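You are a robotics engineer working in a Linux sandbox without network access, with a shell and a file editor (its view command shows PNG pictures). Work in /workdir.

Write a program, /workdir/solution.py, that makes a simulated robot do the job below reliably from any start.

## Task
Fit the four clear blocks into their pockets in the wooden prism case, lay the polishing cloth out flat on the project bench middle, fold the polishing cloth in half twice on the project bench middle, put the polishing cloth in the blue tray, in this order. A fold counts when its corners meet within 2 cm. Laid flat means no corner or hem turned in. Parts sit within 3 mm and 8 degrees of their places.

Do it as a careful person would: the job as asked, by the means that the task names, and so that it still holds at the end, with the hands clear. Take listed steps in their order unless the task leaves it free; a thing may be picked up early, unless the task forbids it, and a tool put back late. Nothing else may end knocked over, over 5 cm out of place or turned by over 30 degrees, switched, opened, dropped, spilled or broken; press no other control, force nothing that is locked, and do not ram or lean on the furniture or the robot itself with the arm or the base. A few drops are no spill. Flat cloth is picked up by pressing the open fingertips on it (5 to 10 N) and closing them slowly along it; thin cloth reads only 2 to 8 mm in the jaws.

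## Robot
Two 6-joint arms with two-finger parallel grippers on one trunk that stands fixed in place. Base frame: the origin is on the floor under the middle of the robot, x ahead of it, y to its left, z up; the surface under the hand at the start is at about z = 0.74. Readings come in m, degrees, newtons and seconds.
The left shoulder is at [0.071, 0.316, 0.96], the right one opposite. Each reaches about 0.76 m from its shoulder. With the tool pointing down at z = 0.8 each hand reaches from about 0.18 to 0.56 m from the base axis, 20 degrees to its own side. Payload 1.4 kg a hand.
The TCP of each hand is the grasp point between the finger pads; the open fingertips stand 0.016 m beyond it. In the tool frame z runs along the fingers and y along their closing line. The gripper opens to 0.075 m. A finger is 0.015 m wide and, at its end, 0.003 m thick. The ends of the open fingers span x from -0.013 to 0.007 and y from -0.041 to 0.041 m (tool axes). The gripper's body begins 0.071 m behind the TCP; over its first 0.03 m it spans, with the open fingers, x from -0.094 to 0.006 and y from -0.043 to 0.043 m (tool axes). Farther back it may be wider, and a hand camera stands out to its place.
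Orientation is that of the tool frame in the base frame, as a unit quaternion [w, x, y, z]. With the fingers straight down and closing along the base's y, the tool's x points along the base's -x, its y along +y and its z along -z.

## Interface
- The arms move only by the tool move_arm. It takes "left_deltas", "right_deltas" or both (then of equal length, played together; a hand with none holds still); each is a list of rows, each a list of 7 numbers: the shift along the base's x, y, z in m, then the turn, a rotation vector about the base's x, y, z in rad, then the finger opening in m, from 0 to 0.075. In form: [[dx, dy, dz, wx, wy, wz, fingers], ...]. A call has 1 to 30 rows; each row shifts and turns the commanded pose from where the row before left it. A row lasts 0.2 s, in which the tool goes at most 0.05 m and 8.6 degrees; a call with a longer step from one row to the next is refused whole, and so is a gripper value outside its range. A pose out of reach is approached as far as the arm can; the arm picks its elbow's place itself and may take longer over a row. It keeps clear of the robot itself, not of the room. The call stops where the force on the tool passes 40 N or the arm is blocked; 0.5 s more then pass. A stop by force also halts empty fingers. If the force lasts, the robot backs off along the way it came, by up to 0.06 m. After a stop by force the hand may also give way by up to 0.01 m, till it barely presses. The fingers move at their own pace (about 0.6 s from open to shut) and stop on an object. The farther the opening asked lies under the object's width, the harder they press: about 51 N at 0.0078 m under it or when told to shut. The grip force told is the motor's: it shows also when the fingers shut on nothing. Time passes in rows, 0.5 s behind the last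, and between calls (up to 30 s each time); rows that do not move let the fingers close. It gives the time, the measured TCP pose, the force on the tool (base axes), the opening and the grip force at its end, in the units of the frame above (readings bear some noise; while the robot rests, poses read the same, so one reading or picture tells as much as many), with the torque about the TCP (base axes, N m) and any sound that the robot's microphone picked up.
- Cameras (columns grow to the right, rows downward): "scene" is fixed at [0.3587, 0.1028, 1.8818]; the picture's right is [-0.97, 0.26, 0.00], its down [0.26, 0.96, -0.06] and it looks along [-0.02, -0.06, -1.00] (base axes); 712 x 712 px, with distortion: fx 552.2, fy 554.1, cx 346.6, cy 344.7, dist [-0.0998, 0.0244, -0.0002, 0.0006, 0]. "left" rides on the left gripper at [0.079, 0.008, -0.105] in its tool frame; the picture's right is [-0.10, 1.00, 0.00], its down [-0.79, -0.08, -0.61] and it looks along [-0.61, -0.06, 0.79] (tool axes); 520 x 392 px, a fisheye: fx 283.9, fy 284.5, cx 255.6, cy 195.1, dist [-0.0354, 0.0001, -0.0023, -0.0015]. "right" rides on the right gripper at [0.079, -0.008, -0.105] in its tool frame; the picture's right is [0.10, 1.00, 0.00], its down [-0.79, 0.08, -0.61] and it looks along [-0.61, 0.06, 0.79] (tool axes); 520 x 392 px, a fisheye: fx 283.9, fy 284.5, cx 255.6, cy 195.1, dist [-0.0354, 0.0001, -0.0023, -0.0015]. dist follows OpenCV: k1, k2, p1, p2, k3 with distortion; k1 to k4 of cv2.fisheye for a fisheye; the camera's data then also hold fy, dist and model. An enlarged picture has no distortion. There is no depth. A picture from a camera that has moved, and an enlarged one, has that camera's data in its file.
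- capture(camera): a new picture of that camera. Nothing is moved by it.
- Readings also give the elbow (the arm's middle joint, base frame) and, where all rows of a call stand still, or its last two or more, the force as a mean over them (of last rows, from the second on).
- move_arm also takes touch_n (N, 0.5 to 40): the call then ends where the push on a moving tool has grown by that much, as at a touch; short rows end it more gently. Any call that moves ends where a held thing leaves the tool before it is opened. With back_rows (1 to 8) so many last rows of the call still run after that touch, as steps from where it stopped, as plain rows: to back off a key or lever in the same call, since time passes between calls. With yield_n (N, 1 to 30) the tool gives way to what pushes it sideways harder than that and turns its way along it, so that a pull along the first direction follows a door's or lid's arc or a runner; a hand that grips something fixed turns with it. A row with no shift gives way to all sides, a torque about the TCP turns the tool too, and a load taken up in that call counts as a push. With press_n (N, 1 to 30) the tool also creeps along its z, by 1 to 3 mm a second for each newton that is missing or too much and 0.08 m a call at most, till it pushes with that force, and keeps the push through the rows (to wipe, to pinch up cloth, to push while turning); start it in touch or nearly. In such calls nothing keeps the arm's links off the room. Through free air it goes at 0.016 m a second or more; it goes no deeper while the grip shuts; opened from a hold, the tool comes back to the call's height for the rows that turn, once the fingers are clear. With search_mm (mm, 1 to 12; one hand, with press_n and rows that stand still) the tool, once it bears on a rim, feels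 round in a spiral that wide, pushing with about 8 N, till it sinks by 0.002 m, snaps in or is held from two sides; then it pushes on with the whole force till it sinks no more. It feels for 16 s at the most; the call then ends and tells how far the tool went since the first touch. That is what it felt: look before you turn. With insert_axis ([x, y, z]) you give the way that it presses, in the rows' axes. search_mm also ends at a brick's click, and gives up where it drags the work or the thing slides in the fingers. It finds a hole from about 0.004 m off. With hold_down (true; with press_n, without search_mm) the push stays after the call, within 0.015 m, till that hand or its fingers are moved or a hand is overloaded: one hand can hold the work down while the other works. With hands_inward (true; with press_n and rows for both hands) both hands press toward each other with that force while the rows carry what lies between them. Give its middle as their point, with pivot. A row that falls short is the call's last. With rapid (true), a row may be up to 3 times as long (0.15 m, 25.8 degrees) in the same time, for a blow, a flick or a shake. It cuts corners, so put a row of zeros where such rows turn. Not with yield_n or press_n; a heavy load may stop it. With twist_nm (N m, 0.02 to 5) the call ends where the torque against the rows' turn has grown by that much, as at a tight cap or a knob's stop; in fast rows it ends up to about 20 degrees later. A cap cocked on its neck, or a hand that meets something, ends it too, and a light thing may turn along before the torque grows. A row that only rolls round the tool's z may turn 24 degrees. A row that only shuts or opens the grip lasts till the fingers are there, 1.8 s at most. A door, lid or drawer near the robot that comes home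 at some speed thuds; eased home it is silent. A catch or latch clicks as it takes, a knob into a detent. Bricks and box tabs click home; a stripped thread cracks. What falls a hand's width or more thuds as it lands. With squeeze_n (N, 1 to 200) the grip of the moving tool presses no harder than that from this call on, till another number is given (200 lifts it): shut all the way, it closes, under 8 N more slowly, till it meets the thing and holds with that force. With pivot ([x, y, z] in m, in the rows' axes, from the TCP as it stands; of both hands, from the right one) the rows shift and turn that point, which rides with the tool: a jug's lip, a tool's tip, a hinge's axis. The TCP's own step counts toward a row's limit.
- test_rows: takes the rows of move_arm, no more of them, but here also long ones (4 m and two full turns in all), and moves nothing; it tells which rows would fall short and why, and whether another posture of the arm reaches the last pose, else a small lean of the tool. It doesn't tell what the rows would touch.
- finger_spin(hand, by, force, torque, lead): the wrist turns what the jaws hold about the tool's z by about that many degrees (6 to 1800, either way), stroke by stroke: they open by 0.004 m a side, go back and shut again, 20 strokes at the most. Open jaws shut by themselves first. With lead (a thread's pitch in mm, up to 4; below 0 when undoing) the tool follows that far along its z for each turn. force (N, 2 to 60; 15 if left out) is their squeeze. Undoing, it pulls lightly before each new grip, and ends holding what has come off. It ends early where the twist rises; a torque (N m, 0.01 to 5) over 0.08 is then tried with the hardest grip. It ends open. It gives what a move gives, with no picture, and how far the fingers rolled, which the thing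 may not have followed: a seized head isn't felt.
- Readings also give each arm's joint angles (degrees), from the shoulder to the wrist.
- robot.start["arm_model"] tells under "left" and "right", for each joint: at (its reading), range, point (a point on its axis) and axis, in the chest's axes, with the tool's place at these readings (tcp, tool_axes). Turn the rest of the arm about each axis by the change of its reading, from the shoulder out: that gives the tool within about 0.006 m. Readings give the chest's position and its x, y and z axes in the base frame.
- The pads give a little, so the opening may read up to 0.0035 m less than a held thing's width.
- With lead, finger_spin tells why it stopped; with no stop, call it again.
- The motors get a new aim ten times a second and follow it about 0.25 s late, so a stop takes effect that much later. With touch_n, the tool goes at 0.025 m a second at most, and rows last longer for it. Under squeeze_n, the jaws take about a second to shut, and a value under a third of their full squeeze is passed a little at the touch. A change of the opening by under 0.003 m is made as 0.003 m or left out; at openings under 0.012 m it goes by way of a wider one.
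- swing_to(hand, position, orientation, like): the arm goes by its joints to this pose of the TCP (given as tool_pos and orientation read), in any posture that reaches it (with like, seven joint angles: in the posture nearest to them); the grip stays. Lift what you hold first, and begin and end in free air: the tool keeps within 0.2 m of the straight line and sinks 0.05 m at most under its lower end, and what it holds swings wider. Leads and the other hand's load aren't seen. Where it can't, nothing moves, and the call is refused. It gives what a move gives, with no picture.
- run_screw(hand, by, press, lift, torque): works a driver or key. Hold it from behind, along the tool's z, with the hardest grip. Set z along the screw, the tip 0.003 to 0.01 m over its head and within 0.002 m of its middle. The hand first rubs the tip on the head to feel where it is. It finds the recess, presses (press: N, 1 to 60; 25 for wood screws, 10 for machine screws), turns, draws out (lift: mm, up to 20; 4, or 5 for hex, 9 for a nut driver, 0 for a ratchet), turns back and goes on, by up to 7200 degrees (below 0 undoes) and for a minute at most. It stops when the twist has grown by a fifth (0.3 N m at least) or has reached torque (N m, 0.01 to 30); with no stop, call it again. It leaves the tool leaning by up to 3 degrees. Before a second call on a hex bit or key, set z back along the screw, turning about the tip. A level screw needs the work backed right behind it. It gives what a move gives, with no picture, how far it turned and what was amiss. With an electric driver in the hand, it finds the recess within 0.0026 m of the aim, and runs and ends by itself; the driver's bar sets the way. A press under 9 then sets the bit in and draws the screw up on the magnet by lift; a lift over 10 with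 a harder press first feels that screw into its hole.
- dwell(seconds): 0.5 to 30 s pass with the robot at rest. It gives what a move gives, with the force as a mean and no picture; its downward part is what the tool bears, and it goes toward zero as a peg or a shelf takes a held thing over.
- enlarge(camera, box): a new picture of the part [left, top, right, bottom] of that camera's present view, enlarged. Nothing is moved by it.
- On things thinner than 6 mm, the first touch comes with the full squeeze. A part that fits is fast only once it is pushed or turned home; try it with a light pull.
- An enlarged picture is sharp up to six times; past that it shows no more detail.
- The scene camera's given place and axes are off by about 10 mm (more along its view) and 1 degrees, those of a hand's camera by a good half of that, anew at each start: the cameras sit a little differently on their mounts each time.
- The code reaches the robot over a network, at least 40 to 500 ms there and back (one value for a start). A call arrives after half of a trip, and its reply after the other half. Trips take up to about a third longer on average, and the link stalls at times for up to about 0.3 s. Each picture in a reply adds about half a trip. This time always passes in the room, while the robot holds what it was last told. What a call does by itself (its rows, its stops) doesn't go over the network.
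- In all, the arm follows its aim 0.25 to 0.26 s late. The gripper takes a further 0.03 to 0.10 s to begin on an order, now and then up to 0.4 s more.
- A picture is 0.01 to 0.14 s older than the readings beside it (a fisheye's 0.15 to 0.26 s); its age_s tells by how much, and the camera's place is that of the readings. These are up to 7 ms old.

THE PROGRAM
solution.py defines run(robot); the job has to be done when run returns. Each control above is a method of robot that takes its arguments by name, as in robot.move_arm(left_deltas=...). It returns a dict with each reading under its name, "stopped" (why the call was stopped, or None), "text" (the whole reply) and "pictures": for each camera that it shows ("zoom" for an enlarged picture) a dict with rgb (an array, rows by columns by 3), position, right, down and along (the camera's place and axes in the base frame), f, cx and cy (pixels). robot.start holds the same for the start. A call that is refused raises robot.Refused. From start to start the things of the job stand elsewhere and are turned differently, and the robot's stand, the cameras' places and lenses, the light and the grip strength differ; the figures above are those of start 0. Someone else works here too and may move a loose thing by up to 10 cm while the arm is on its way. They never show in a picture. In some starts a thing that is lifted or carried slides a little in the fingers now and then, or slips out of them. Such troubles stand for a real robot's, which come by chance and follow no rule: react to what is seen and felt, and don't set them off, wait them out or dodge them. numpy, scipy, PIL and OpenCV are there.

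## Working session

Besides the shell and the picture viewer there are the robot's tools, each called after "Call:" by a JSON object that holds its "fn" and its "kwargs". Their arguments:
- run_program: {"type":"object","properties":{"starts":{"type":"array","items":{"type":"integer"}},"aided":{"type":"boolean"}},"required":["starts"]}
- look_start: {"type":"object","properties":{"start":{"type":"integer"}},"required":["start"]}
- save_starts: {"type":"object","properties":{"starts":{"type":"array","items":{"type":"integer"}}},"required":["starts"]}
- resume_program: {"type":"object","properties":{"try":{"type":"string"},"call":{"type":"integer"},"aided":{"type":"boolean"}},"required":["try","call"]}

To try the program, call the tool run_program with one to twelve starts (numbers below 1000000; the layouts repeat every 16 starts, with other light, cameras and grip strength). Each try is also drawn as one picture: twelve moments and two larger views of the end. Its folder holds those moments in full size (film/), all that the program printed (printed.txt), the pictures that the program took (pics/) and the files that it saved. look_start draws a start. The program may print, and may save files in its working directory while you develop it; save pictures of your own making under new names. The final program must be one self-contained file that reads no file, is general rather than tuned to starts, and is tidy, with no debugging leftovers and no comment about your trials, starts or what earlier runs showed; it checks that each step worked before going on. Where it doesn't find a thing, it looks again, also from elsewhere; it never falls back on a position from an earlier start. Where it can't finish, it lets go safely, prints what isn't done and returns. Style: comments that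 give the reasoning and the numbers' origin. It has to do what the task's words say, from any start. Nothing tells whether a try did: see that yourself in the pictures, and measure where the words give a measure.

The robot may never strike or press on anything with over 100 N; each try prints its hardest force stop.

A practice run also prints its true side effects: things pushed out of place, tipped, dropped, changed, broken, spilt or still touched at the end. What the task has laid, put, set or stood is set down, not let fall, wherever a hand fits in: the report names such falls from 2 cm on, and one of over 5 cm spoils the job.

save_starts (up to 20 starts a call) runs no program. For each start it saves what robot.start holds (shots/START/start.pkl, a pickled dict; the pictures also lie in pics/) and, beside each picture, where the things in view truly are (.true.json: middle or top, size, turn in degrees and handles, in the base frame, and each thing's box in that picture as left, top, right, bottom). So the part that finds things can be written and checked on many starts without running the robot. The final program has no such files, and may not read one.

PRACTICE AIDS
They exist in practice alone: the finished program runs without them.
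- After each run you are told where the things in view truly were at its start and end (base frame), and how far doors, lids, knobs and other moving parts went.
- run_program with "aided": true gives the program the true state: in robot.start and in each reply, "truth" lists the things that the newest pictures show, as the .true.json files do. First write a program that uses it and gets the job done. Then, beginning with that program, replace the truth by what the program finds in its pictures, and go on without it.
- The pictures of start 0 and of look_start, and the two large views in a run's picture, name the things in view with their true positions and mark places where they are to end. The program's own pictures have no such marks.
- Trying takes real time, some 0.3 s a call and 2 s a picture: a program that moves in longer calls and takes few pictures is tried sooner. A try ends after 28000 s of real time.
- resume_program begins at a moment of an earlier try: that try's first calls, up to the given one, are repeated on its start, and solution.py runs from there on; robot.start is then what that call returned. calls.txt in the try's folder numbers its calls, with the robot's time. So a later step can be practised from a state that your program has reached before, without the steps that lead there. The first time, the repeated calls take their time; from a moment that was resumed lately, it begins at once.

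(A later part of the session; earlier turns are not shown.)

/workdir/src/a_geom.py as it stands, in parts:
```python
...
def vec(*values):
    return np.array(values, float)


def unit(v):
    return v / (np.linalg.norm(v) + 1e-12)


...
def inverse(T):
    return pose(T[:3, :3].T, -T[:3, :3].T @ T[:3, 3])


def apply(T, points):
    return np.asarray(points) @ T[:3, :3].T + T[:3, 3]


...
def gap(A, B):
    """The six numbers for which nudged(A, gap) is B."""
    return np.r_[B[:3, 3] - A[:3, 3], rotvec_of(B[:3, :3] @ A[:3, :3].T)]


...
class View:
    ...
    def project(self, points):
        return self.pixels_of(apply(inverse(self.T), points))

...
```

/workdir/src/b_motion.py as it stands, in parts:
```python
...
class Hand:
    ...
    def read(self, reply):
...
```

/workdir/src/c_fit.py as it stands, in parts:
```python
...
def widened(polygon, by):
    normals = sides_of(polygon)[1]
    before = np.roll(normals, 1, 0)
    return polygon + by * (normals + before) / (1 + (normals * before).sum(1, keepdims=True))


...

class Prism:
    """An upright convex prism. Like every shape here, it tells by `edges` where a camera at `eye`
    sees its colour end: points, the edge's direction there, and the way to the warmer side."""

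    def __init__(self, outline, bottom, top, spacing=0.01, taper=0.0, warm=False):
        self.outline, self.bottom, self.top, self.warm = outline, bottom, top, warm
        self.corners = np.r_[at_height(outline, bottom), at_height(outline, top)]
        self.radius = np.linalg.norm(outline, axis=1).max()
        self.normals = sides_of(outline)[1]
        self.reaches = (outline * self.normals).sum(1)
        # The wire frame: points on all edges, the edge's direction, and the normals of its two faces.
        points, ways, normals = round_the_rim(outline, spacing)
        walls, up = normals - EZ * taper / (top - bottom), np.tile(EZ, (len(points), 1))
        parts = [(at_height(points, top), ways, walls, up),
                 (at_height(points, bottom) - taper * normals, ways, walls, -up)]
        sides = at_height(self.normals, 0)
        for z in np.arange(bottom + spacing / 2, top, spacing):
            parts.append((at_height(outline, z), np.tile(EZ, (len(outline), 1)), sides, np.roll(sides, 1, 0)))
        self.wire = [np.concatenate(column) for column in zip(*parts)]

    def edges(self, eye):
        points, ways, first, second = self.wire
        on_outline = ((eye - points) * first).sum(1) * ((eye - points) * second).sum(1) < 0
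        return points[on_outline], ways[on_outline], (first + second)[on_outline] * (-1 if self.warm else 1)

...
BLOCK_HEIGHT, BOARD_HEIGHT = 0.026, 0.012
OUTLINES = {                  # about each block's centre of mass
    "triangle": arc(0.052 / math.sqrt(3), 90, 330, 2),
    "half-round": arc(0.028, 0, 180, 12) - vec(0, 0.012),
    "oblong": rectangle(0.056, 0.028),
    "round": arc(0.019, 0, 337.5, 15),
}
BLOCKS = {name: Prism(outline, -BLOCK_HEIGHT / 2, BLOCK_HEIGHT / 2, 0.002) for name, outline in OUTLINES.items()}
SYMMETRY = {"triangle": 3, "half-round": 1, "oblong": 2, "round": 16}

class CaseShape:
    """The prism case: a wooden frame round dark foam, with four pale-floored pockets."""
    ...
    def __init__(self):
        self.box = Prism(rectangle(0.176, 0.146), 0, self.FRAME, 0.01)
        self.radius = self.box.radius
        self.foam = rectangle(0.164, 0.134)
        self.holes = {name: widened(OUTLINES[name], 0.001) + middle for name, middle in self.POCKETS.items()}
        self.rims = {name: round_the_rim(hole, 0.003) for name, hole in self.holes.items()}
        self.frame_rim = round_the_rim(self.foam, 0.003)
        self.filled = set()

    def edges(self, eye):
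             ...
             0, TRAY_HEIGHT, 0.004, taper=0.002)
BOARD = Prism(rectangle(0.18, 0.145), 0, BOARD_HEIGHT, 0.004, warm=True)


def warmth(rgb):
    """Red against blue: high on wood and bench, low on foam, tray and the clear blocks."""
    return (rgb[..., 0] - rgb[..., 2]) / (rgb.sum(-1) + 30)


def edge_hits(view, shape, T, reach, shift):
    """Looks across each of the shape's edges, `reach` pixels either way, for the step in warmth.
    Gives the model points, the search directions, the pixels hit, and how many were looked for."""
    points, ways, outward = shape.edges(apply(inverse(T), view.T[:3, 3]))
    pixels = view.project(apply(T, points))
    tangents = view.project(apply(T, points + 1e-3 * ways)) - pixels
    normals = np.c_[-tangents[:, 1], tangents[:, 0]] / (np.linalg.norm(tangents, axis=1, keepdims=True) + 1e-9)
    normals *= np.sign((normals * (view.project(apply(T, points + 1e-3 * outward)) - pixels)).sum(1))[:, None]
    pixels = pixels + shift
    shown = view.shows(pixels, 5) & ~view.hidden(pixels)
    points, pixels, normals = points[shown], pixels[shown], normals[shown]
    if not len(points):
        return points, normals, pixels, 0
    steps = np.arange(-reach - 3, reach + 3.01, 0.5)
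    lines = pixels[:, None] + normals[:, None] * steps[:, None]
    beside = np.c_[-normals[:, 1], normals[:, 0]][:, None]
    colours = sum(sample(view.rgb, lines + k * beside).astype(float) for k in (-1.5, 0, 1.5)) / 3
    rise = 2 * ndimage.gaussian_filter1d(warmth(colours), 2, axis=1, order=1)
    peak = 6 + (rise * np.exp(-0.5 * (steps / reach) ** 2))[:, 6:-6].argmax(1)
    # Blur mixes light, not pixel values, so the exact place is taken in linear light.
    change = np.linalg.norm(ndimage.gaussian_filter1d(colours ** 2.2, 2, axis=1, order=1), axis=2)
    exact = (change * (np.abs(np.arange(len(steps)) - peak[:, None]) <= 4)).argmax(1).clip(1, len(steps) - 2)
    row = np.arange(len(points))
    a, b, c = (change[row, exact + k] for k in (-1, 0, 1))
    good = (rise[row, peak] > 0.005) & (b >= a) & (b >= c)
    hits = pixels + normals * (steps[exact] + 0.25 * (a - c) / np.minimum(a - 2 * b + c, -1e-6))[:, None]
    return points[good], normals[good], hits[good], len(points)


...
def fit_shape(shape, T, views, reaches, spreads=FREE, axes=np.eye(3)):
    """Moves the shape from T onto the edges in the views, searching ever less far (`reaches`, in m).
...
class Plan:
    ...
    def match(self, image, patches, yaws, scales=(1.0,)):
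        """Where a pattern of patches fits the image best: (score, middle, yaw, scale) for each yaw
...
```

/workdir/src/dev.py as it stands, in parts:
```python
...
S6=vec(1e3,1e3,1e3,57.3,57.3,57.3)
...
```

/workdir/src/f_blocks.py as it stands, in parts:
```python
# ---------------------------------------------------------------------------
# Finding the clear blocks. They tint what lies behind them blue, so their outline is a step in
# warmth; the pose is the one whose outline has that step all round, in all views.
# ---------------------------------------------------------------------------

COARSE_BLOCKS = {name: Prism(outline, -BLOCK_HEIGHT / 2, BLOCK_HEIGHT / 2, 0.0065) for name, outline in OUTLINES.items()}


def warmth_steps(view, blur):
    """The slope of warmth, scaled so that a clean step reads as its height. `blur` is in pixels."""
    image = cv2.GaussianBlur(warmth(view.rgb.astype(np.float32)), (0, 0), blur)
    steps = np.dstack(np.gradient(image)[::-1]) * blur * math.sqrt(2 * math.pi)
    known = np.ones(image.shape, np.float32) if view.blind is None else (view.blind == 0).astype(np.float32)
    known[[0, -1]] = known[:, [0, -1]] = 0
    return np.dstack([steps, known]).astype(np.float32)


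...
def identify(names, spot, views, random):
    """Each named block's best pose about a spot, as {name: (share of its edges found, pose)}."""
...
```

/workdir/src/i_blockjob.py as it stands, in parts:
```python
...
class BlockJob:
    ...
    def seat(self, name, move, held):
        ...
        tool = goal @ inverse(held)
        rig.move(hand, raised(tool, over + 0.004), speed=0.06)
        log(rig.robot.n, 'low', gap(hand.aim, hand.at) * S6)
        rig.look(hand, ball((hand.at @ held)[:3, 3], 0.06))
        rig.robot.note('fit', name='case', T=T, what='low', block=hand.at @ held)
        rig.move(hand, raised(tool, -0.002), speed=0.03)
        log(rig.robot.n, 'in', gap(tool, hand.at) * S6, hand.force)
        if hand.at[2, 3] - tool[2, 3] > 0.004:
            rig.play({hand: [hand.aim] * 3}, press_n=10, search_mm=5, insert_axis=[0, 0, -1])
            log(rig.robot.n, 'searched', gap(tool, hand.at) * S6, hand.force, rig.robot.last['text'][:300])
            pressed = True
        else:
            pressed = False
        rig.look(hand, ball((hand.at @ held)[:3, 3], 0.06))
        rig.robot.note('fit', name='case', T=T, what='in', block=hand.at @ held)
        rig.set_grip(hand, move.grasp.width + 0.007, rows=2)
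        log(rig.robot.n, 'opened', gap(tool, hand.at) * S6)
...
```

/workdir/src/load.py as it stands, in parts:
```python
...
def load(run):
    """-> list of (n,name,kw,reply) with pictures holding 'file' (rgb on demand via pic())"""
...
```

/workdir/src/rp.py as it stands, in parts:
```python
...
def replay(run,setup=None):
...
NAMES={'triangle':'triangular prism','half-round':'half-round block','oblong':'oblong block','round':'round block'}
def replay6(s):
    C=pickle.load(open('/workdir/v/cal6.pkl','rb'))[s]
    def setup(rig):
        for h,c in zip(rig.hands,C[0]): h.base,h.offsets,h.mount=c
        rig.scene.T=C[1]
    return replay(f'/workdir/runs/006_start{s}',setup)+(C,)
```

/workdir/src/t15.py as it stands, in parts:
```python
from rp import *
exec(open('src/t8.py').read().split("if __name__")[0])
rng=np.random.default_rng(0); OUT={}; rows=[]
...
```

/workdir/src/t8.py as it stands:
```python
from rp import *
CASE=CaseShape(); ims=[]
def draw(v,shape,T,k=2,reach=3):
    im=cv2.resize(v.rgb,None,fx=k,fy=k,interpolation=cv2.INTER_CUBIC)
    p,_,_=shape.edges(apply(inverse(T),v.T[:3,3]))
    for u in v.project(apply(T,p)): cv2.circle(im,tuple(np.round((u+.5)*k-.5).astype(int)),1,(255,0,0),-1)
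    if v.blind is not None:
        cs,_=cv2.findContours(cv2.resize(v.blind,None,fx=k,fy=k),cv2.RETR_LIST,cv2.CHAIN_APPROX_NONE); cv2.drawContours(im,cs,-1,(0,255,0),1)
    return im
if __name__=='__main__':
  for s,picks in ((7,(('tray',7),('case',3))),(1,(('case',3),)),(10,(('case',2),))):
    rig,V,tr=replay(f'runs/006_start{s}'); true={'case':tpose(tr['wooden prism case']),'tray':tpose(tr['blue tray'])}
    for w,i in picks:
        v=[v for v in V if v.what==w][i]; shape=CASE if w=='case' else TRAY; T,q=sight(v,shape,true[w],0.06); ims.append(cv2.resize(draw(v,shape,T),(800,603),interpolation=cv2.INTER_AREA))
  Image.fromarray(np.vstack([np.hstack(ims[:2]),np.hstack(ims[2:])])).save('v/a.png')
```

Call:
{"fn": "run_program", "kwargs": {"starts": [1,5,10,12], "aided": true}}

```text
start 1: the program ran to its end; ended at 292 s after 146 calls; force stops 0; side effects: none; picture: runs/008_start1/film.png
truly, at the start (base frame, m): wooden prism case middle [0.455, 0.56, 0.75], turned -88.0 degrees; triangular prism middle [0.246, 0.497, 0.765], turned -73.0 degrees; half-round block middle [0.185, 0.591, 0.759], turned 32.0 degrees; oblong block middle [0.307, 0.492, 0.765], turned -101.0 degrees; round block middle [0.308, 0.582, 0.765], turned -93.0 degrees; polishing cloth middle [0.346, 0.164, 0.765], its own corners [[0.335, 0.28, 0.741], [0.378, 0.201, 0.741], [0.335, 0.019, 0.741], [0.312, 0.217, 0.777]], 17% lying open; project bench middle top [0.39, 0.208, 0.74], turned -90.0 degrees; cloth tray top [0.323, -0.115, 0.744], turned -101.0 degrees; blue tray middle [0.323, -0.115, 0.752], turned -101.0 degrees; prism board middle [0.271, 0.538, 0.746], turned -93.0 degrees
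truly, at the end (base frame, m): wooden prism case middle [0.452, 0.555, 0.75], turned -88.0 degrees; triangular prism middle [0.487, 0.598, 0.761], turned -88.0 degrees; half-round block middle [0.491, 0.515, 0.761], turned -89.0 degrees; oblong block middle [0.414, 0.596, 0.761], turned -88.0 degrees; round block middle [0.419, 0.511, 0.761], turned -109.0 degrees; polishing cloth middle [0.346, 0.164, 0.765], its own corners [[0.335, 0.28, 0.741], [0.378, 0.201, 0.741], [0.335, 0.019, 0.741], [0.312, 0.217, 0.777]], 17% lying open; project bench middle top [0.39, 0.208, 0.74], turned -90.0 degrees; cloth tray top [0.323, -0.115, 0.744], turned -101.0 degrees; blue tray middle [0.323, -0.115, 0.752], turned -101.0 degrees

start 5: the program ran to its end; ended at 375 s after 180 calls; force stops 0; side effects: none; picture: runs/008_start5/film.png
truly, at the start (base frame, m): wooden prism case middle [0.569, 0.393, 0.75], turned -80.0 degrees; triangular prism middle [0.347, 0.398, 0.765], turned -70.0 degrees; half-round block middle [0.286, 0.491, 0.761], turned 172.0 degrees; oblong block middle [0.436, 0.389, 0.765], turned -114.0 degrees; round block middle [0.377, 0.498, 0.765], turned 6.0 degrees; polishing cloth middle [0.446, 0.064, 0.765], its own corners [[0.435, 0.18, 0.741], [0.478, 0.1, 0.741], [0.422, -0.05, 0.749], [0.41, 0.113, 0.775]], 16% lying open; project bench middle top [0.49, 0.108, 0.74], turned -90.0 degrees; cloth tray top [0.425, -0.159, 0.744], turned -96.0 degrees; prism board middle [0.37, 0.44, 0.746], turned -90.0 degrees; blue tray middle [0.425, -0.159, 0.752], turned -96.0 degrees
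truly, at the end (base frame, m): wooden prism case middle [0.56, 0.393, 0.75], turned -82.0 degrees; triangular prism middle [0.591, 0.439, 0.761], turned -82.0 degrees; half-round block middle [0.603, 0.357, 0.761], turned -81.0 degrees; oblong block middle [0.518, 0.429, 0.761], turned -82.0 degrees; round block middle [0.532, 0.346, 0.761], turned -15.0 degrees; polishing cloth middle [0.446, 0.064, 0.765], its own corners [[0.435, 0.18, 0.741], [0.478, 0.1, 0.741], [0.422, -0.05, 0.749], [0.41, 0.113, 0.775]], 16% lying open; project bench middle top [0.49, 0.108, 0.74], turned -90.0 degrees; cloth tray top [0.425, -0.159, 0.744], turned -96.0 degrees; blue tray middle [0.425, -0.159, 0.752], turned -96.0 degrees

start 10: the program ran to its end; ended at 354 s after 180 calls; force stops 0; side effects: none; picture: runs/008_start10/film.png
truly, at the start (base frame, m): wooden prism case middle [0.568, 0.445, 0.75], turned -100.0 degrees; triangular prism middle [0.346, 0.395, 0.765], turned -70.0 degrees; half-round block middle [0.263, 0.474, 0.754], turned -98.0 degrees; oblong block middle [0.439, 0.54, 0.762], turned -99.0 degrees; round block middle [0.36, 0.483, 0.765], turned 114.0 degrees; polishing cloth middle [0.446, 0.065, 0.765], its own corners [[0.435, 0.18, 0.741], [0.478, 0.101, 0.741], [0.422, -0.059, 0.752], [0.41, 0.115, 0.773]], 16% lying open; project bench middle top [0.49, 0.108, 0.74], turned -90.0 degrees; cloth tray top [0.417, -0.199, 0.744], turned -93.0 degrees; prism board middle [0.369, 0.438, 0.746], turned -90.0 degrees; blue tray middle [0.417, -0.199, 0.752], turned -93.0 degrees
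truly, at the end (base frame, m): wooden prism case middle [0.567, 0.447, 0.75], turned -101.0 degrees; triangular prism middle [0.613, 0.481, 0.761], turned -102.0 degrees; half-round block middle [0.596, 0.397, 0.761], turned 78.0 degrees; oblong block middle [0.54, 0.494, 0.761], turned -101.0 degrees; round block middle [0.525, 0.412, 0.761], turned 95.0 degrees; polishing cloth middle [0.446, 0.065, 0.765], its own corners [[0.435, 0.18, 0.741], [0.478, 0.101, 0.741], [0.422, -0.059, 0.752], [0.41, 0.115, 0.773]], 16% lying open; project bench middle top [0.49, 0.108, 0.74], turned -90.0 degrees; cloth tray top [0.417, -0.199, 0.744], turned -93.0 degrees

start 12: the program ran to its end; ended at 304 s after 153 calls; force stops 0; side effects: none; picture: runs/008_start12/film.png
truly, at the start (base frame, m): wooden prism case middle [0.515, 0.494, 0.75], turned 67.0 degrees; triangular prism middle [0.356, 0.711, 0.753], turned 7.0 degrees; half-round block middle [0.271, 0.621, 0.765], turned 178.0 degrees; oblong block middle [0.231, 0.68, 0.761], turned 2.0 degrees; round block middle [0.354, 0.633, 0.765], turned -90.0 degrees; polishing cloth middle [0.395, 0.214, 0.766], its own corners [[0.385, 0.33, 0.741], [0.428, 0.251, 0.741], [0.391, 0.075, 0.745], [0.36, 0.265, 0.772]], 16% lying open; project bench middle top [0.44, 0.258, 0.74], turned -90.0 degrees; cloth tray top [0.371, -0.008, 0.744], turned -89.0 degrees; blue tray middle [0.371, -0.008, 0.752], turned -89.0 degrees; prism board middle [0.319, 0.588, 0.746], turned -90.0 degrees
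truly, at the end (base frame, m): wooden prism case middle [0.515, 0.494, 0.75], turned 67.0 degrees; triangular prism middle [0.477, 0.471, 0.761], turned -52.0 degrees; half-round block middle [0.495, 0.547, 0.761], turned 67.0 degrees; oblong block middle [0.531, 0.439, 0.766], turned 67.0 degrees; round block middle [0.562, 0.519, 0.761], turned -115.0 degrees; polishing cloth middle [0.395, 0.214, 0.766], its own corners [[0.385, 0.33, 0.741], [0.428, 0.251, 0.741], [0.391, 0.075, 0.745], [0.36, 0.265, 0.772]], 16% lying open; project bench middle top [0.44, 0.258, 0.74], turned -90.0 degrees; cloth tray top [0.371, -0.008, 0.744], turned -89.0 degrees; blue tray middle [0.371, -0.008, 0.752], turned -89.0 degrees
```

```bash
cd /workdir && cut -c1-260 runs/008_start12/log.txt | grep -v "^find"; grep -h "hover\| in \|searched\| low \| down \|reset" runs/008_start{1,5,10}/log.txt | cut -c1-100 | head -0; ls runs/008_start12/pics | wc -l
```

```text
calibrated 10 [0.2 0.4 1.2 0.4 0.4 1.  0.4 0.4 0.2 0.5]
calibrated 18 [0.2 0.4 1.3 0.3 0.4 1.  0.4 1.9 0.3 1.2 0.2 0.8 0.3 0.5 0.3 0.6 0.3 0.3]
ready 47 None 153.1874439716339
stock ['triangle', 'half-round', 'oblong', 'round'] [array([0.3614, 0.6352, 0.76  ]), array([0.3649, 0.6991, 0.76  ]), array([0.2749, 0.6249, 0.76  ]), array([0.2395, 0.68  , 0.76  ]), array([ 0.6423, -0.2524,  0.76  ])]
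 spot [0.3614 0.6352 0.76  ] {'triangle': np.float64(0.13), 'half-round': np.float64(0.26), 'oblong': np.float64(0.36), 'round': np.float64(0.83)}
 spot [0.3649 0.6991 0.76  ] {'triangle': np.float64(0.86), 'half-round': np.float64(0.35), 'oblong': np.float64(0.36), 'round': np.float64(0.23)}
 spot [0.2749 0.6249 0.76  ] {'triangle': np.float64(0.35), 'half-round': np.float64(0.92), 'oblong': np.float64(0.35), 'round': np.float64(0.3)}
 spot [0.2395 0.68   0.76  ] {'triangle': np.float64(0.44), 'half-round': np.float64(0.61), 'oblong': np.float64(0.64), 'round': np.float64(0.39)}
 spot [ 0.6423 -0.2524  0.76  ] {'triangle': np.float64(0.22), 'half-round': np.float64(0.42), 'oblong': np.float64(0.37), 'round': np.float64(0.32)}
options [('round', np.float64(0.7), True), ('triangle', np.float64(0.2), True), ('half-round', np.float64(4.5), True), ('oblong', np.float64(1.1), True)]
74 hover triangle 0.74 [ 0.0274  2.6808 -0.0166  0.5166  0.2147 -0.315 ]
75 down [-1.2941 -0.8102  0.2328  0.1044  0.173  -0.0101]
75 settled [-1.2941 -0.8102  0.2328  0.1044  0.173  -0.0101]
76 gripped 0.0439 0.045 [-2.1768 -0.8802 -0.6598  0.0232  0.1571  0.1323]
78 in hand 0.94 [-1.4393  0.5029  1.045  -0.0043  0.2271 -0.4764]
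None
80 case 0.87 [ 0.3879 -0.8802  0.2263 -0.0047  0.0301 -0.1389] opening 0.0439
82 low [-1.963  -1.2895 -2.0459 -0.304   0.1161 -0.1778]
84 in [-2.572  -1.5312  7.9506 -0.3197  0.2236 -0.2418] [0.3 0.3 6.7]
85 searched [-1.3041  0.4542  7.5944 -0.3418 -0.1433 -0.8093] [-0.88 -0.79  8.25] t: 173.5
left_tool_pos: [0.4658, 0.4575, 0.7868]
left_orientation: [0.087, -0.051, 0.995, 0.025]
left_force: [-0.2, -1.6, 9.3]
left_mean force: [-0.88, -0.79, 8.25]
left_wrist_torque: [0.08, 0.21, 0.01]
left_opening: 0.0439
left_grasp_force: 48.6
left_joint angles: [-19.9, 45.6, 0.0, 84.9, 39.1, 89.
87 opened [-1.6943  0.5432 -4.5209 -0.3423  0.0599 -0.6882]
88 left [-0.1467  1.0411 -6.5019 -0.2447 -0.2875 -0.5784]
89 reset [-0.0447 -0.2515  0.483  -0.0746  0.0839 -0.0131]
options [('round', np.float64(0.7), True), ('half-round', np.float64(4.5), True), ('oblong', np.float64(1.1), True)]
93 hover round 0.57 [-0.0915 -0.1062 -0.0194  0.1089  0.1205  2.6303]
94 down [-2.5577  0.717  -1.652  -0.1705  0.0044  0.0235]
95 settled [-0.8571 -0.759  -0.6141 -0.2032  0.0718 -0.1329]
96 gripped 0.0363 0.0373 [-0.1743  0.5901  0.8695  0.0334  0.1035  0.0467]
98 in hand 0.81 [-0.7664 -0.0407  2.4368  0.2597  2.0078  1.5458]
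None
100 case 0.96 [ 0.5292  2.1567  1.1733  0.1576 -0.0246  0.0603] opening 0.0363
102 low [-1.6334 -0.4064 -1.7327 -0.2319  0.4826 -0.3942]
104 in [-1.9329 -0.4362 10.2885 -0.3279  0.4272 -0.419 ] [-0.5 -1.1  8. ]
105 searched [ 0.2314  1.9305 -0.1765  0.5366 -0.6825 -0.1803] [-1.8  -1.21  7.93] t: 212.0
left_tool_pos: [0.5602, 0.5141, 0.779]
left_orientation: [0.196, -0.465, 0.853, 0.133]
left_force: [-0.2, -0.1, 1.3]
left_mean force: [-1.8, -1.21, 7.93]
left_wrist_torque: [-0.02, -0.02, 0.0]
left_opening: 0.0363
left_grasp_force: 48.3
left_joint angles: [-20.1, 60.8, 0.0, 59.7, 38.6, 108.
107 opened [ 0.1622  2.3028 -0.0987  0.6121 -0.6272 -0.0416]
108 left [ 0.1532 -1.8764 -5.8582 -0.1959  0.2621 -0.1638]
109 reset [ 0.6548  0.3669  1.349   0.11   -0.1172 -0.0074]
options [('half-round', np.float64(4.5), True), ('oblong', np.float64(1.1), True)]
113 hover oblong 0.66 [ 1.2477  0.7328 -0.0344 -0.0379  0.0838  0.9268]
114 down [-0.8701 -1.3631 -2.1485 -0.3095  0.0686 -0.2333]
115 settled [ 0.1633 -0.4943 -0.605  -0.1991  0.0077  0.0881]
116 gripped 0.0277 0.028 [1.305  0.2913 0.9175 0.1517 0.0129 0.0497]
118 in hand 0.9 [ 0.6311 -0.6982  0.9807  5.4369  4.2719 -0.7403]
None
120 case 0.81 [-1.2516 -1.5607  0.8734  0.0616  0.0221  0.2551] opening 0.0277
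122 low [-1.9395 -0.4982 -3.9256 -0.0441  0.4512  0.0754]
124 in [-1.7484 -0.4304  8.9035  0.0597  0.0998 -0.1446] [-0.5  0.2  5.7]
125 searched [-0.2677 -1.4254  6.0282 -0.6271 -1.5479 -0.3717] [-0.16  0.34  7.96] t: 253.0
left_tool_pos: [0.5313, 0.4373, 0.7852]
left_orientation: [0.053, -0.544, 0.831, 0.106]
left_force: [-2.6, 0.0, 7.8]
left_mean force: [-0.16, 0.34, 7.96]
left_wrist_torque: [-0.29, -0.02, 0.0]
left_opening: 0.0274
left_grasp_force: 46.8
left_joint angles: [-15.6, 65.8, 0.0, 46.8, 65.4, 103.
127 opened [-1.5052  0.3045 -2.8323 -0.1559 -0.8732 -0.2858]
128 left [ -6.8826  -0.4455 -19.6903  -0.1398   0.7932   0.1182]
129 reset [ 0.0911 -0.2448  0.0233 -0.0332 -0.0633  0.0538]
options [('half-round', np.float64(4.5), True)]
133 hover half-round 0.57 [-0.4792  0.3061 -0.0191  0.2242  0.2057 -0.0338]
134 down [-2.7818 -1.2924 -2.8279 -0.441   0.1521  0.0853]
136 settled [ 0.1164  1.6449  0.0005  0.2103 -0.0139  0.0569]
137 gripped 0.0545 0.056 [ 0.1671  1.7199  0.107   0.2122 -0.0145  0.05  ]
139 in hand 0.79 [-3.1256  0.1934  4.0117  1.7274  4.6535  1.4557]
None
141 case 0.79 [ 0.3824 -0.091   0.6568  0.0147 -0.0842 -0.3233] opening 0.0545
143 low [-1.2063 -1.0933 -1.4759 -0.3021  0.3584  0.034 ]
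145 in [-1.7911 -1.339   8.4109 -0.2865  0.4502 -0.1203] [0.4 0.5 7.5]
146 searched [-1.3646 -0.7561  6.7531 -1.0727 -0.8553 -0.713 ] [-1.   -0.86  8.21] t: 293.3
left_tool_pos: [0.5002, 0.5417, 0.7896]
left_orientation: [0.128, 0.187, 0.974, -0.01]
left_force: [-0.4, -0.9, 8.5]
left_mean force: [-1.0, -0.86, 8.21]
left_wrist_torque: [-0.06, 0.21, 0.05]
left_opening: 0.0545
left_grasp_force: 47.9
left_joint angles: [-28.4, 57.3, 0.0, 62.3, 49.6, 79.9
148 opened [-2.6263 -0.048  -6.3681 -0.6331 -0.7626 -0.5918]
149 left [ -3.6057   1.8087 -16.0791  -0.8024   0.3114  -0.0989]
150 reset [ 0.8623  0.2766  0.8745  0.051  -0.1487 -0.076 ]
end 153 498.36025738716125
146
```

```bash
cd /workdir && for s in 1 5 10; do grep -h " in \[\|searched\| low " runs/008_start$s/log.txt | cut -c1-330; tail -1 runs/008_start$s/log.txt; done
```

```text
83 low [-0.7438 -2.0615 -2.9794 -0.4062  0.3236  0.0622]
85 in [-0.858  -2.2599  8.6332 -0.4148  0.3243  0.0898] [-0.3 -0.4  8.3]
86 searched [-2.0941 -5.692  -2.3748  1.0961 -1.118  -0.0539] [-0.88 -0.54  8.4 ] t: 199.8
102 low [-0.876  -0.4718 -2.5588 -0.2347  0.3524 -0.0394]
104 in [ 1.7009  1.0255 -2.6663  0.2942 -0.4383 -0.0407] [0.8 0.2 1.5]
119 low [-1.0941 -0.3348 -1.221  -0.203   0.3314  0.1042]
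121 in [-0.9552  0.0346  1.2077 -0.1946  0.3438 -0.0105] [-0.2 -0.2  3.1]
136 low [-1.5471 -0.2899 -1.0591 -0.2478  0.4276  0.0168]
138 in [-1.3377  0.0111  7.9096  0.0648  0.2699 -0.0645] [-0.5 -1.   5.4]
139 searched [ 0.177   1.7315 -2.2237  1.3826  0.1507  0.0581] [-0.23 -0.93  6.12] t: 279.5
end 146 452.2596390247345
97 low [-1.6342 -0.6404  0.1664  0.0822  0.0163  0.2852]
99 in [ 0.2231 -1.1099 -0.9122 -0.0272 -0.3382  0.2544] [-0.2 -0.4  1.3]
114 low [-0.7707 -0.982  -0.6165 -0.0017  0.3758 -0.206 ]
116 in [-0.279  -0.0975  0.3105  0.1723  0.2262 -0.2006] [0.7 0.7 2.9]
132 low [-2.2563 -1.995  -0.3491 -0.0562  0.3585  0.0609]
134 in [ 0.2332 -1.4049  8.3691  0.0396 -0.0059 -0.0171] [-2.1  0.1  5.5]
135 searched [ 2.7274 -1.993  -2.0848 -0.3708 -1.2417 -0.5726] [-1.93  0.07  6.97] t: 280.7
170 low [-1.3458  1.7412 -0.3955  0.0912  0.1466 -0.2927]
172 in [-1.2605  1.6098  7.8918  0.0838  0.2593 -0.2938] [-0.2 -0.5  6.2]
173 searched [-7.2086  1.4202 -3.9875  0.6957 -3.6723  0.3198] [-1.55 -0.45  7.64] t: 363.5
end 180 578.932496547699
99 low [-2.3346 -1.1461 -0.4583  0.0526  0.1561 -0.2992]
101 in [-2.1484 -1.171   9.241   0.0537  0.1557 -0.3481] [-0.1 -0.2  5.5]
102 searched [-0.8779 -0.2593 -2.2431 -1.4872 -1.168  -0.6095] [-0.69 -0.59  8.12] t: 224.4
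120 low [-0.6329 -1.1658 -1.0448 -0.001   0.137   0.0024]
122 in [-0.3555 -0.2359  0.9523  0.0092  0.1397  0.0045] [ 0.5 -0.1  3.3]
137 low [-1.8828 -1.0315 -1.6259 -0.0666  0.1993 -0.1826]
139 in [ 0.8431  0.09    8.5167  0.0789 -0.3593 -0.1586] [0.1 0.1 3.7]
140 searched [ 3.3792  0.7642 -1.5255  0.2241 -1.0396 -0.1455] [-1.55 -0.64  5.69] t: 283.2
172 low [-0.8261 -1.1217 -2.9275 -0.3532  0.2318  0.1027]
174 in [-0.8142 -1.0113 -1.8378 -0.3339  0.2858  0.1612] [ 0.5 -0.7  1.2]
end 180 576.1542122364044
```

```bash
cd /workdir && cat > src/t20.py <<'EOF'
from rp import *
exec(open('src/t8.py').read().split("if __name__")[0])
run=sys.argv[1]; L=load(run); cal=[kw for n,name,kw,r in L if name=='note:cal'][0]
def setup(rig):
    for h,c in zip(rig.hands,cal['hands']): h.base,h.offsets,h.mount=c
    rig.scene.T=cal['scene']
rig,V,tr=replay(run,setup); byn={v.n:v for v in V}
for n,name,kw,r in L:
    if kw.get('search_mm'): print(n,[l for l in r['text'].split('\n') if not re.match(r'(left|right|chest)[_ ]\S*( \S+)?:|t:',l)])
ims=[]; cur=None
for n,name,kw,r in L:
    if name=='note:fit':
        if kw['name']!='case': cur=kw['name']
        k=n+(kw['what']=='over'); v=byn[k]
        im=draw(v,BLOCKS[cur],kw.get('block',kw['T']),1)
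        im=cv2.resize(im,(300,300),interpolation=cv2.INTER_AREA); cv2.putText(im,f"{k} {kw['what']}",(4,14),0,.5,(255,255,0)); ims.append(im)
ims+=[ims[0]*0]*(-len(ims)%6)
Image.fromarray(np.vstack([np.hstack(ims[i:i+6]) for i in range(0,len(ims),6)])).save('v/a.png')
EOF
python3 src/t20.py runs/008_start12
```

```text
85 ["left joints allow a turn about the tool's z of: [100.0, -130.0]", 'the left tool went since the first touch: [0.0011, 0.0019, -0.0002]']
105 ["left joints allow a turn about the tool's z of: [150.0, -80.0]", 'the left tool went since the first touch: [0.0021, 0.0024, -0.0113]', 'stopped in row 3 (left hand): it sank and bears again, or is held from two sides; the commanded pose is now the measured one']
125 ["left joints allow a turn about the tool's z of: [170.0, -60.0]", 'the left tool went since the first touch: [0.0012, 0.0005, -0.0025]']
146 ["left joints allow a turn about the tool's z of: [60.0, -170.0]", 'the left tool went since the first touch: [0.0008, 0.0012, -0.0002]']
```

View /workdir/v/a.png

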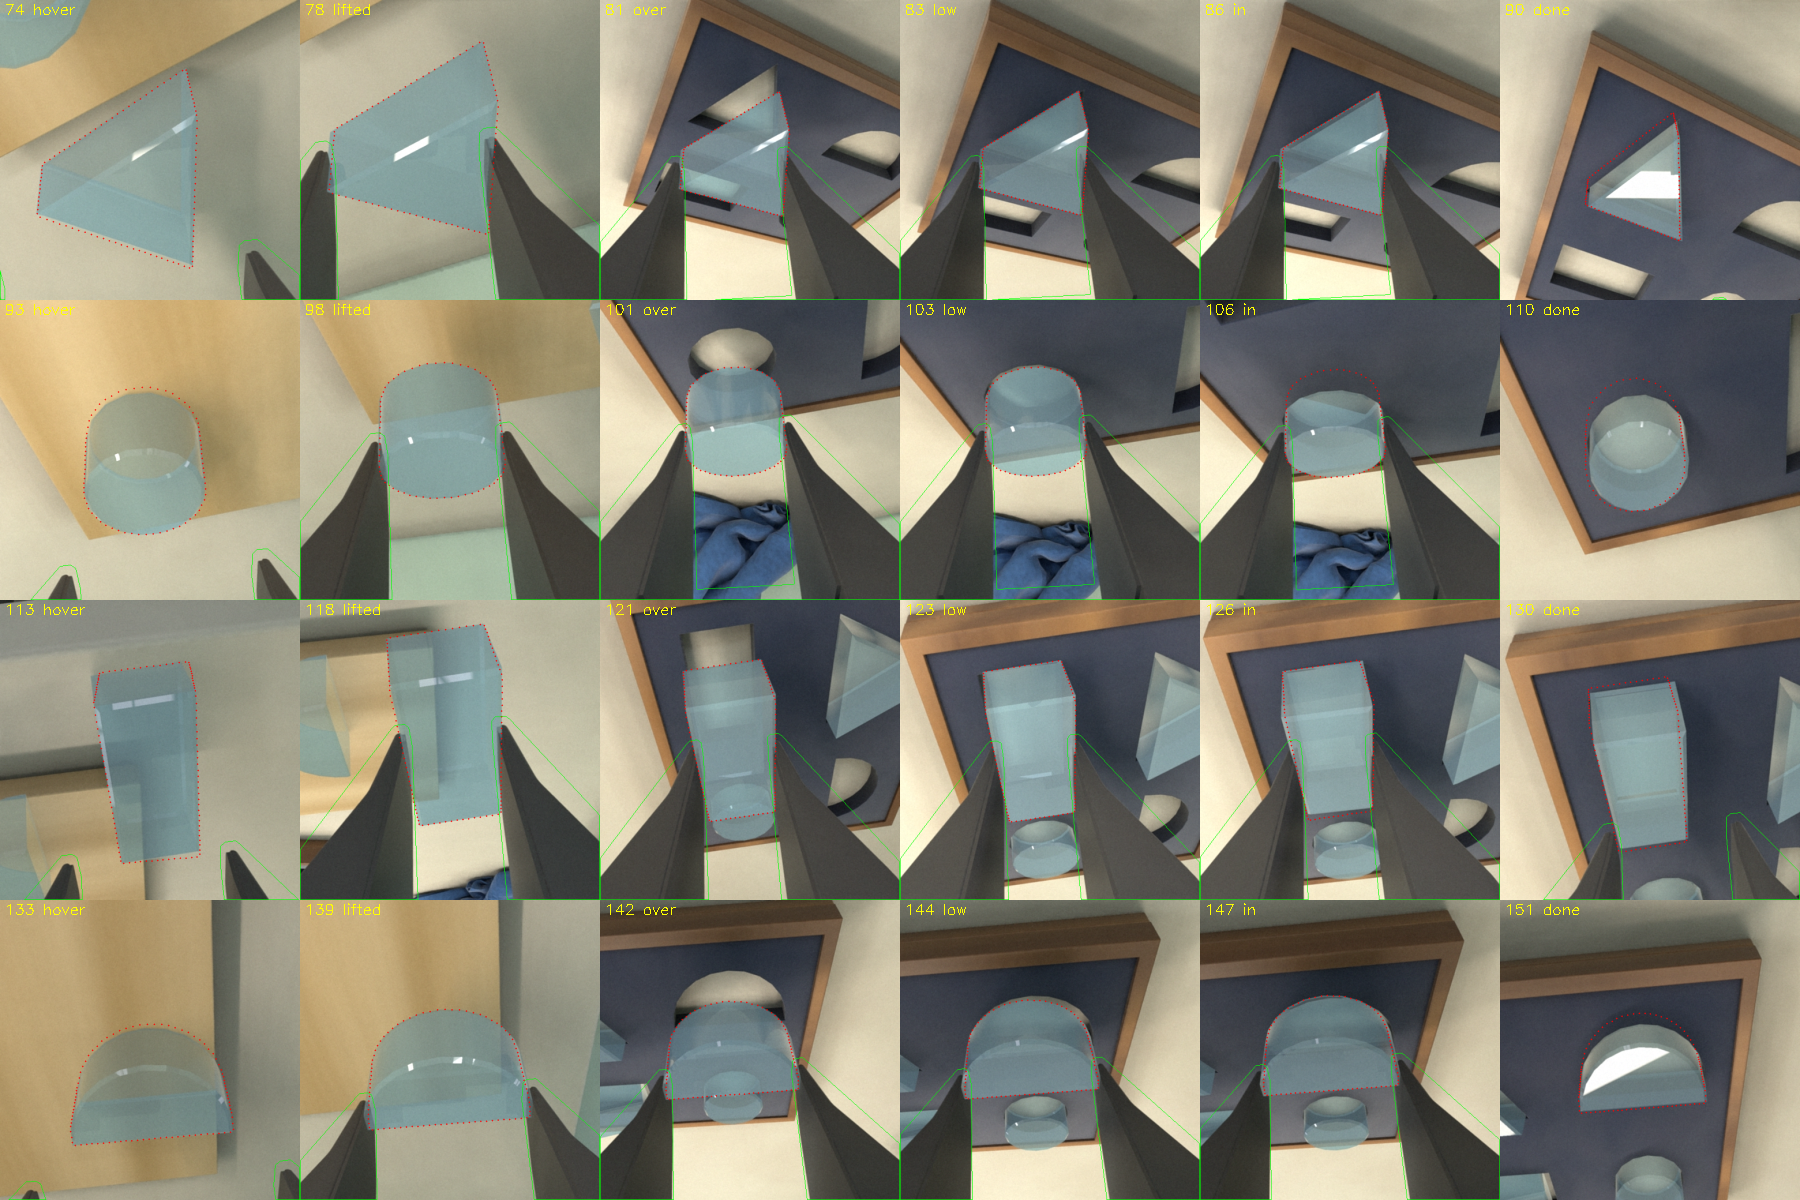

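```bash
cd /workdir && cat >> src/rp.py <<'EOF'
def replay_cal(run):
    L=load(run); cal=[kw for n,name,kw,r in L if name=='note:cal'][0]
    def setup(rig):
        for h,c in zip(rig.hands,cal['hands']): h.base,h.offsets,h.mount=c
        rig.scene.T=cal['scene']
    rig,V,tr=replay(run,setup); return L,cal,rig,{v.n:v for v in V},tr
def draw(v,shape,T,k=1):
    im=cv2.resize(v.rgb,None,fx=k,fy=k,interpolation=cv2.INTER_CUBIC)
    p,_,_=shape.edges(apply(inverse(T),v.T[:3,3]))
    for u in v.project(apply(T,p)): cv2.circle(im,tuple(np.round((u+.5)*k-.5).astype(int)),1,(255,0,0),-1)
    return im
def tile(ims,cols,size,out='v/a.png',labels=None):
    ims=[np.ascontiguousarray(cv2.resize(im,(size,size),interpolation=cv2.INTER_AREA)) for im in ims]
    for im,l in zip(ims,labels or []): cv2.putText(im,str(l),(4,14),0,.5,(255,255,0))
    ims+=[ims[0]*0]*(-len(ims)%cols)
    Image.fromarray(np.vstack([np.hstack(ims[i:i+cols]) for i in range(0,len(ims),cols)])).save(out)
EOF
cat > src/t21.py <<'EOF'
from rp import *
D={s:replay_cal(f'runs/008_start{s}') for s in (1,5,10,12)}
for inset,dh in ((0,0),(0.0002,0.0002),(0.0003,0.0003),(0.0004,0.0002),(0.0002,0.0005)):
  out={}
  for s,(L,cal,rig,V,tr) in D.items():
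    for n,name,kw,r in L:
        if name=='note:fit' and kw['what'] in('hover','lifted'):
            b=kw['name']; P=Prism(widened(OUTLINES[b],-inset),-0.013+dh,0.013-dh,0.002); T0=kw.get('before',kw['T']); v=V[n]
            T,q=fit_shape(P,kw['T'],[v],(0.002,0.0012,0.0008,0.0006),vec(1,1,1,0.1,0.1,0.1)); ray=unit(T0[:3,3]-v.T[:3,3])
            out.setdefault((kw['what'],b),[]).append(((T[:3,3]-T0[:3,3])@ray*1e3,q))
  print(inset,dh,{k[0][0]+k[1][:3]:np.array(v)[:,0].round(1).tolist() for k,v in sorted(out.items())},np.mean([q for v in out.values() for _,q in v]).round(3))
L=D[12][0]
for i,(n,name,kw,r) in enumerate(L):
    if kw.get('search_mm'): print(n,r['text'][:9],[x[3]['text'][:9] for x in L[:i] if 'text' in x[3]][-1],r['stopped'])
EOF
python3 src/t21.py
```

```text
0 0 {'hhal': [2.9, 0.5, 0.4, 2.7, 2.2, 2.2], 'hobl': [1.5, 1.9, -0.8, 0.7], 'hrou': [1.5, 0.1, 1.4, 11.7, 2.3, 4.1], 'htri': [0.9, 4.5, 1.2, 3.1], 'lhal': [3.6, 6.1, 1.8, 5.2], 'lobl': [-0.6, -0.6, -2.9, 1.0], 'lrou': [4.1, 4.1, 4.6, 2.2], 'ltri': [2.9, 3.5, 3.9, 1.7]} 0.831
0.0002 0.0002 {'hhal': [0.5, -1.7, -1.1, 0.7, -0.2, 0.5], 'hobl': [-1.0, -0.5, -3.4, -1.7], 'hrou': [-0.5, -11.9, -0.6, 7.5, 0.4, 2.1], 'htri': [-0.4, 2.1, 0.6, 0.7], 'lhal': [1.7, 3.9, 0.4, 3.2], 'lobl': [-2.4, -2.3, -4.6, -0.8], 'lrou': [2.3, 2.3, 2.8, 0.5], 'ltri': [0.8, 1.5, 1.8, -0.3]} 0.833
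0.0003 0.0003 {'hhal': [-0.6, -2.7, -1.9, -0.4, -1.3, -0.4], 'hobl': [-2.2, -1.7, -4.7, -2.8], 'hrou': [-1.5, 0.5, -1.5, 2.6, -0.6, 1.1], 'htri': [-0.7, 0.8, 1.5, -0.5], 'lhal': [0.8, 2.8, -0.3, 2.2], 'lobl': [-3.3, -3.1, -5.5, -1.6], 'lrou': [1.4, 1.4, 2.0, -0.2], 'ltri': [-0.3, 0.4, 0.7, -1.3]} 0.837
0.0004 0.0002 {'hhal': [-1.7, -3.6, -2.6, -0.1, -2.4, -0.9], 'hobl': [-3.2, -2.5, -5.8, -3.8], 'hrou': [-2.3, 0.2, -2.4, -1.5, -1.4, 0.8], 'htri': [-1.5, 0.6, 1.3, -1.0], 'lhal': [0.0, 2.9, -0.4, 2.2], 'lobl': [-4.1, -4.0, -6.3, -2.0], 'lrou': [1.1, 1.2, 1.7, -0.6], 'ltri': [-0.6, 0.3, 0.7, -1.6]} 0.814
0.0002 0.0005 {'hhal': [0.2, -2.0, -1.3, -0.5, -0.4, -0.0], 'hobl': [-1.4, -0.9, -4.0, -1.6], 'hrou': [-0.8, 0.0, -0.9, 2.7, 0.0, 1.1], 'htri': [0.2, 0.6, 1.2, -0.4], 'lhal': [1.3, 2.2, -0.2, 1.7], 'lobl': [-2.5, -2.5, -4.6, -1.7], 'lrou': [1.2, 1.3, 1.9, -0.3], 'ltri': [-0.5, 0.4, 0.2, -1.3]} 0.869
85 t: 173.5
 t: 156.8
 None
105 t: 212.0
 t: 196.2
 stopped in row 3 (left hand): it sank and bears again, or is held from two sides; the commanded pose is now the measured one
125 t: 253.0
 t: 236.2
 None
146 t: 293.3
 t: 276.6
 None
```

```bash
cd /workdir && python3 - <<'EOF'
import re
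p='src/c_fit.py'; s=open(p).read()
s=s.replace('''def __init__(self, outline, bottom, top, spacing=0.01, taper=0.0, warm=False):
        self.outline, self.bottom, self.top, self.warm = outline, bottom, top, warm''','''def __init__(self, outline, bottom, top, spacing=0.01, taper=0.0, cue=warmth):
        self.outline, self.bottom, self.top, self.cue = outline, bottom, top, cue''')
s=s.replace("(first + second)[on_outline] * (-1 if self.warm else 1)","(first + second)[on_outline]")
s=s.replace("0.004, warm=True)","0.004, cue=lambda rgb: -warmth(rgb))")
w=s[s.index("def warmth(rgb):"):s.index("def edge_hits")]
s=s.replace(w,"")
s=s.replace("class Prism:",'''def warmth(rgb):
    """Red against blue: high on wood and bench, low on foam and tray."""
    return (rgb[..., 0] - rgb[..., 2]) / (rgb.sum(-1) + 30)


def lack_of_tint(rgb):
    """Red against green, mostly: the clear blocks lower it on bench, wood and foam alike."""
    return rgb @ TINT / (rgb.sum(-1) + 30)


TINT = np.float32([1.8, -1.5, -0.3])


class Prism:''')
s=s.replace("and the way to the warmer side.","and the way in which its `cue` rises.")
s=s.replace('''BLOCKS = {name: Prism(outline, -BLOCK_HEIGHT / 2, BLOCK_HEIGHT / 2, 0.002) for name, outline in OUTLINES.items()}
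''','''

def block_shape(name, spacing=0.002, sunk=0.0):
    """A block as it shows when `sunk` that deep in the foam. Its pale edges make it look a little small."""
    outline = widened(OUTLINES[name], 0 if name == "oblong" else -0.00025)
    return Prism(outline, sunk + 0.0004 - BLOCK_HEIGHT / 2, BLOCK_HEIGHT / 2 - 0.0004, spacing, cue=lack_of_tint)


BLOCKS = {name: block_shape(name) for name in OUTLINES}
''')
s=s.replace('''        self.radius = self.box.radius
''','''        self.radius, self.cue = self.box.radius, warmth
''')
s=s.replace("gaussian_filter1d(warmth(colours), 2","gaussian_filter1d(shape.cue(colours), 2").replace("for the step in warmth.","for the step in its cue.")
open(p,'w').write(s)
p='src/f_blocks.py'; s=open(p).read()
s=s.replace("COARSE_BLOCKS = {name: Prism(outline, -BLOCK_HEIGHT / 2, BLOCK_HEIGHT / 2, 0.0065) for name, outline in OUTLINES.items()}","COARSE_BLOCKS = {name: block_shape(name, 0.0065) for name in BLOCKS}\nSEATED_BLOCKS = {name: block_shape(name, sunk=CaseShape.FOAM - CaseShape.FLOOR) for name in BLOCKS}")
s=s.replace("warmth_steps","tint_steps").replace("cv2.GaussianBlur(warmth(view","cv2.GaussianBlur(lack_of_tint(view").replace("The slope of warmth","The slope of the tint").replace("They tint what lies behind them blue, so their outline is a step in\n# warmth;","They tint what lies behind them blue-green, so their outline is a step in\n# colour;")
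open(p,'w').write(s)
EOF
cat > src/t22.py <<'EOF'
from rp import *
D={s:replay_cal(f'runs/008_start{s}') for s in (1,5,10,12)}; R6={s:replay6(s) for s in (3,7,12)}
for tint in ([1,0,-1],[1.8,-1.5,-0.3],[2,-2,0]):
  TINT=np.float32(tint); out={}; rng=np.random.default_rng(0)
  for s,(L,cal,rig,V,tr) in D.items():
    for n,name,kw,r in L:
        if name!='note:fit': continue
        if kw['name']!='case': b=kw['name']
        w=kw['what']; v=V[n+(w=='over')]; T0=kw.get('block',kw['T'])
        P=SEATED_BLOCKS[b] if w=='done' else BLOCKS[b]
        if w=='in': continue
        T,q=fit_shape(P,T0,[v],(0.004,0.003,0.002,0.0012,0.0008),vec(3e-4,3e-4,5e-4,0.02,0.02,0.02))
        out.setdefault(w,[]).append(q)
        if w=='done' and tint[0]==1.8: print(s,b,round(q,2),(gap(T0,T)*S6).round(1))
  print(tint,{k:(np.mean(v).round(2),np.min(v).round(2)) for k,v in out.items()})
  for s,(rig,V,tr,C) in R6.items():
    o=[]
    for name,full in NAMES.items():
        t=tr[full]; views=[V[3]]+[v for v in V if v.what==full]; c=vec(*t['centre'])+np.r_[C[4],0]
        res=identify(list(NAMES),c+np.r_[rng.normal(0,0.004,2),0],views,rng); o.append((round(float(res[name][0]),2),round(float(max(q for n,(q,_) in res.items() if n!=name)),2)))
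    print('  ',s,o)
EOF
python3 src/t22.py
```

```text
[1, 0, -1] {'hover': (np.float64(0.75), np.float64(0.01)), 'lifted': (np.float64(0.75), np.float64(0.49)), 'over': (np.float64(0.64), np.float64(0.41)), 'low': (np.float64(0.59), np.float64(0.41)), 'done': (np.float64(0.38), np.float64(0.02))}
   3 [(0.86, 0.4), (0.91, 0.45), (0.83, 0.62), (0.92, 0.32)]
   7 [(0.87, 0.34), (0.82, 0.38), (0.95, 0.46), (0.9, 0.38)]
   12 [(0.89, 0.38), (0.81, 0.38), (0.83, 0.55), (0.77, 0.24)]
1 round 0.02 [-0.  0. -0.  0. -0. -0.]
1 triangle 0.28 [-0.3  0.1 -0.5 -0.4 -0.5 -0.1]
1 oblong 0.7 [-0.5 -0.1 -0.3  0.  -1.1 -0.2]
1 half-round 0.44 [ 0.4 -0.  -0.  -0.1  0.8 -0.6]
5 round 0.29 [-0.2  0.1 -0.3 -0.1 -0.4 -0. ]
5 oblong 0.41 [-1.  -0.3 -0.1  0.6 -2.9 -0.3]
5 triangle 0.62 [-0.3 -0.4 -0.6  1.2 -0.3  0.3]
5 half-round 0.05 [-0.  -0.  -0.1  0.1 -0.  -0.1]
10 round 0.18 [-0.2 -0.  -0.1  0.1 -0.3  0. ]
10 oblong 0.79 [-0.7  0.3  0.  -0.3 -1.6 -0.2]
10 triangle 0.52 [-0.1  0.4 -0.2 -0.5 -0.2 -0.7]
10 half-round 0.31 [-0.1  0.3 -0.1 -0.3 -0.1 -0.3]
12 triangle 0.47 [ 0.2  0.4  0.5 -1.4  0.3 -0.3]
12 round 0.19 [-0.3  0.2  0.  -0.1 -0.3 -0. ]
12 oblong 0.32 [-0.6  0.  -0.6 -1.1 -1.1 -0.2]
12 half-round 0.42 [-0.1  0.2 -0.3 -0.1 -0.2 -0.2]
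[1.8, -1.5, -0.3] {'hover': (np.float64(0.75), np.float64(0.01)), 'lifted': (np.float64(0.75), np.float64(0.49)), 'over': (np.float64(0.64), np.float64(0.41)), 'low': (np.float64(0.59), np.float64(0.41)), 'done': (np.float64(0.38), np.float64(0.02))}
   3 [(0.86, 0.4), (0.91, 0.45), (0.83, 0.62), (0.92, 0.32)]
   7 [(0.87, 0.34), (0.82, 0.38), (0.95, 0.46), (0.9, 0.38)]
   12 [(0.89, 0.38), (0.81, 0.38), (0.83, 0.55), (0.77, 0.24)]
[2, -2, 0] {'hover': (np.float64(0.75), np.float64(0.01)), 'lifted': (np.float64(0.75), np.float64(0.49)), 'over': (np.float64(0.64), np.float64(0.41)), 'low': (np.float64(0.59), np.float64(0.41)), 'done': (np.float64(0.38), np.float64(0.02))}
   3 [(0.86, 0.4), (0.91, 0.45), (0.83, 0.62), (0.92, 0.32)]
   7 [(0.87, 0.34), (0.82, 0.38), (0.95, 0.46), (0.9, 0.38)]
   12 [(0.89, 0.38), (0.81, 0.38), (0.83, 0.55), (0.77, 0.24)]
```

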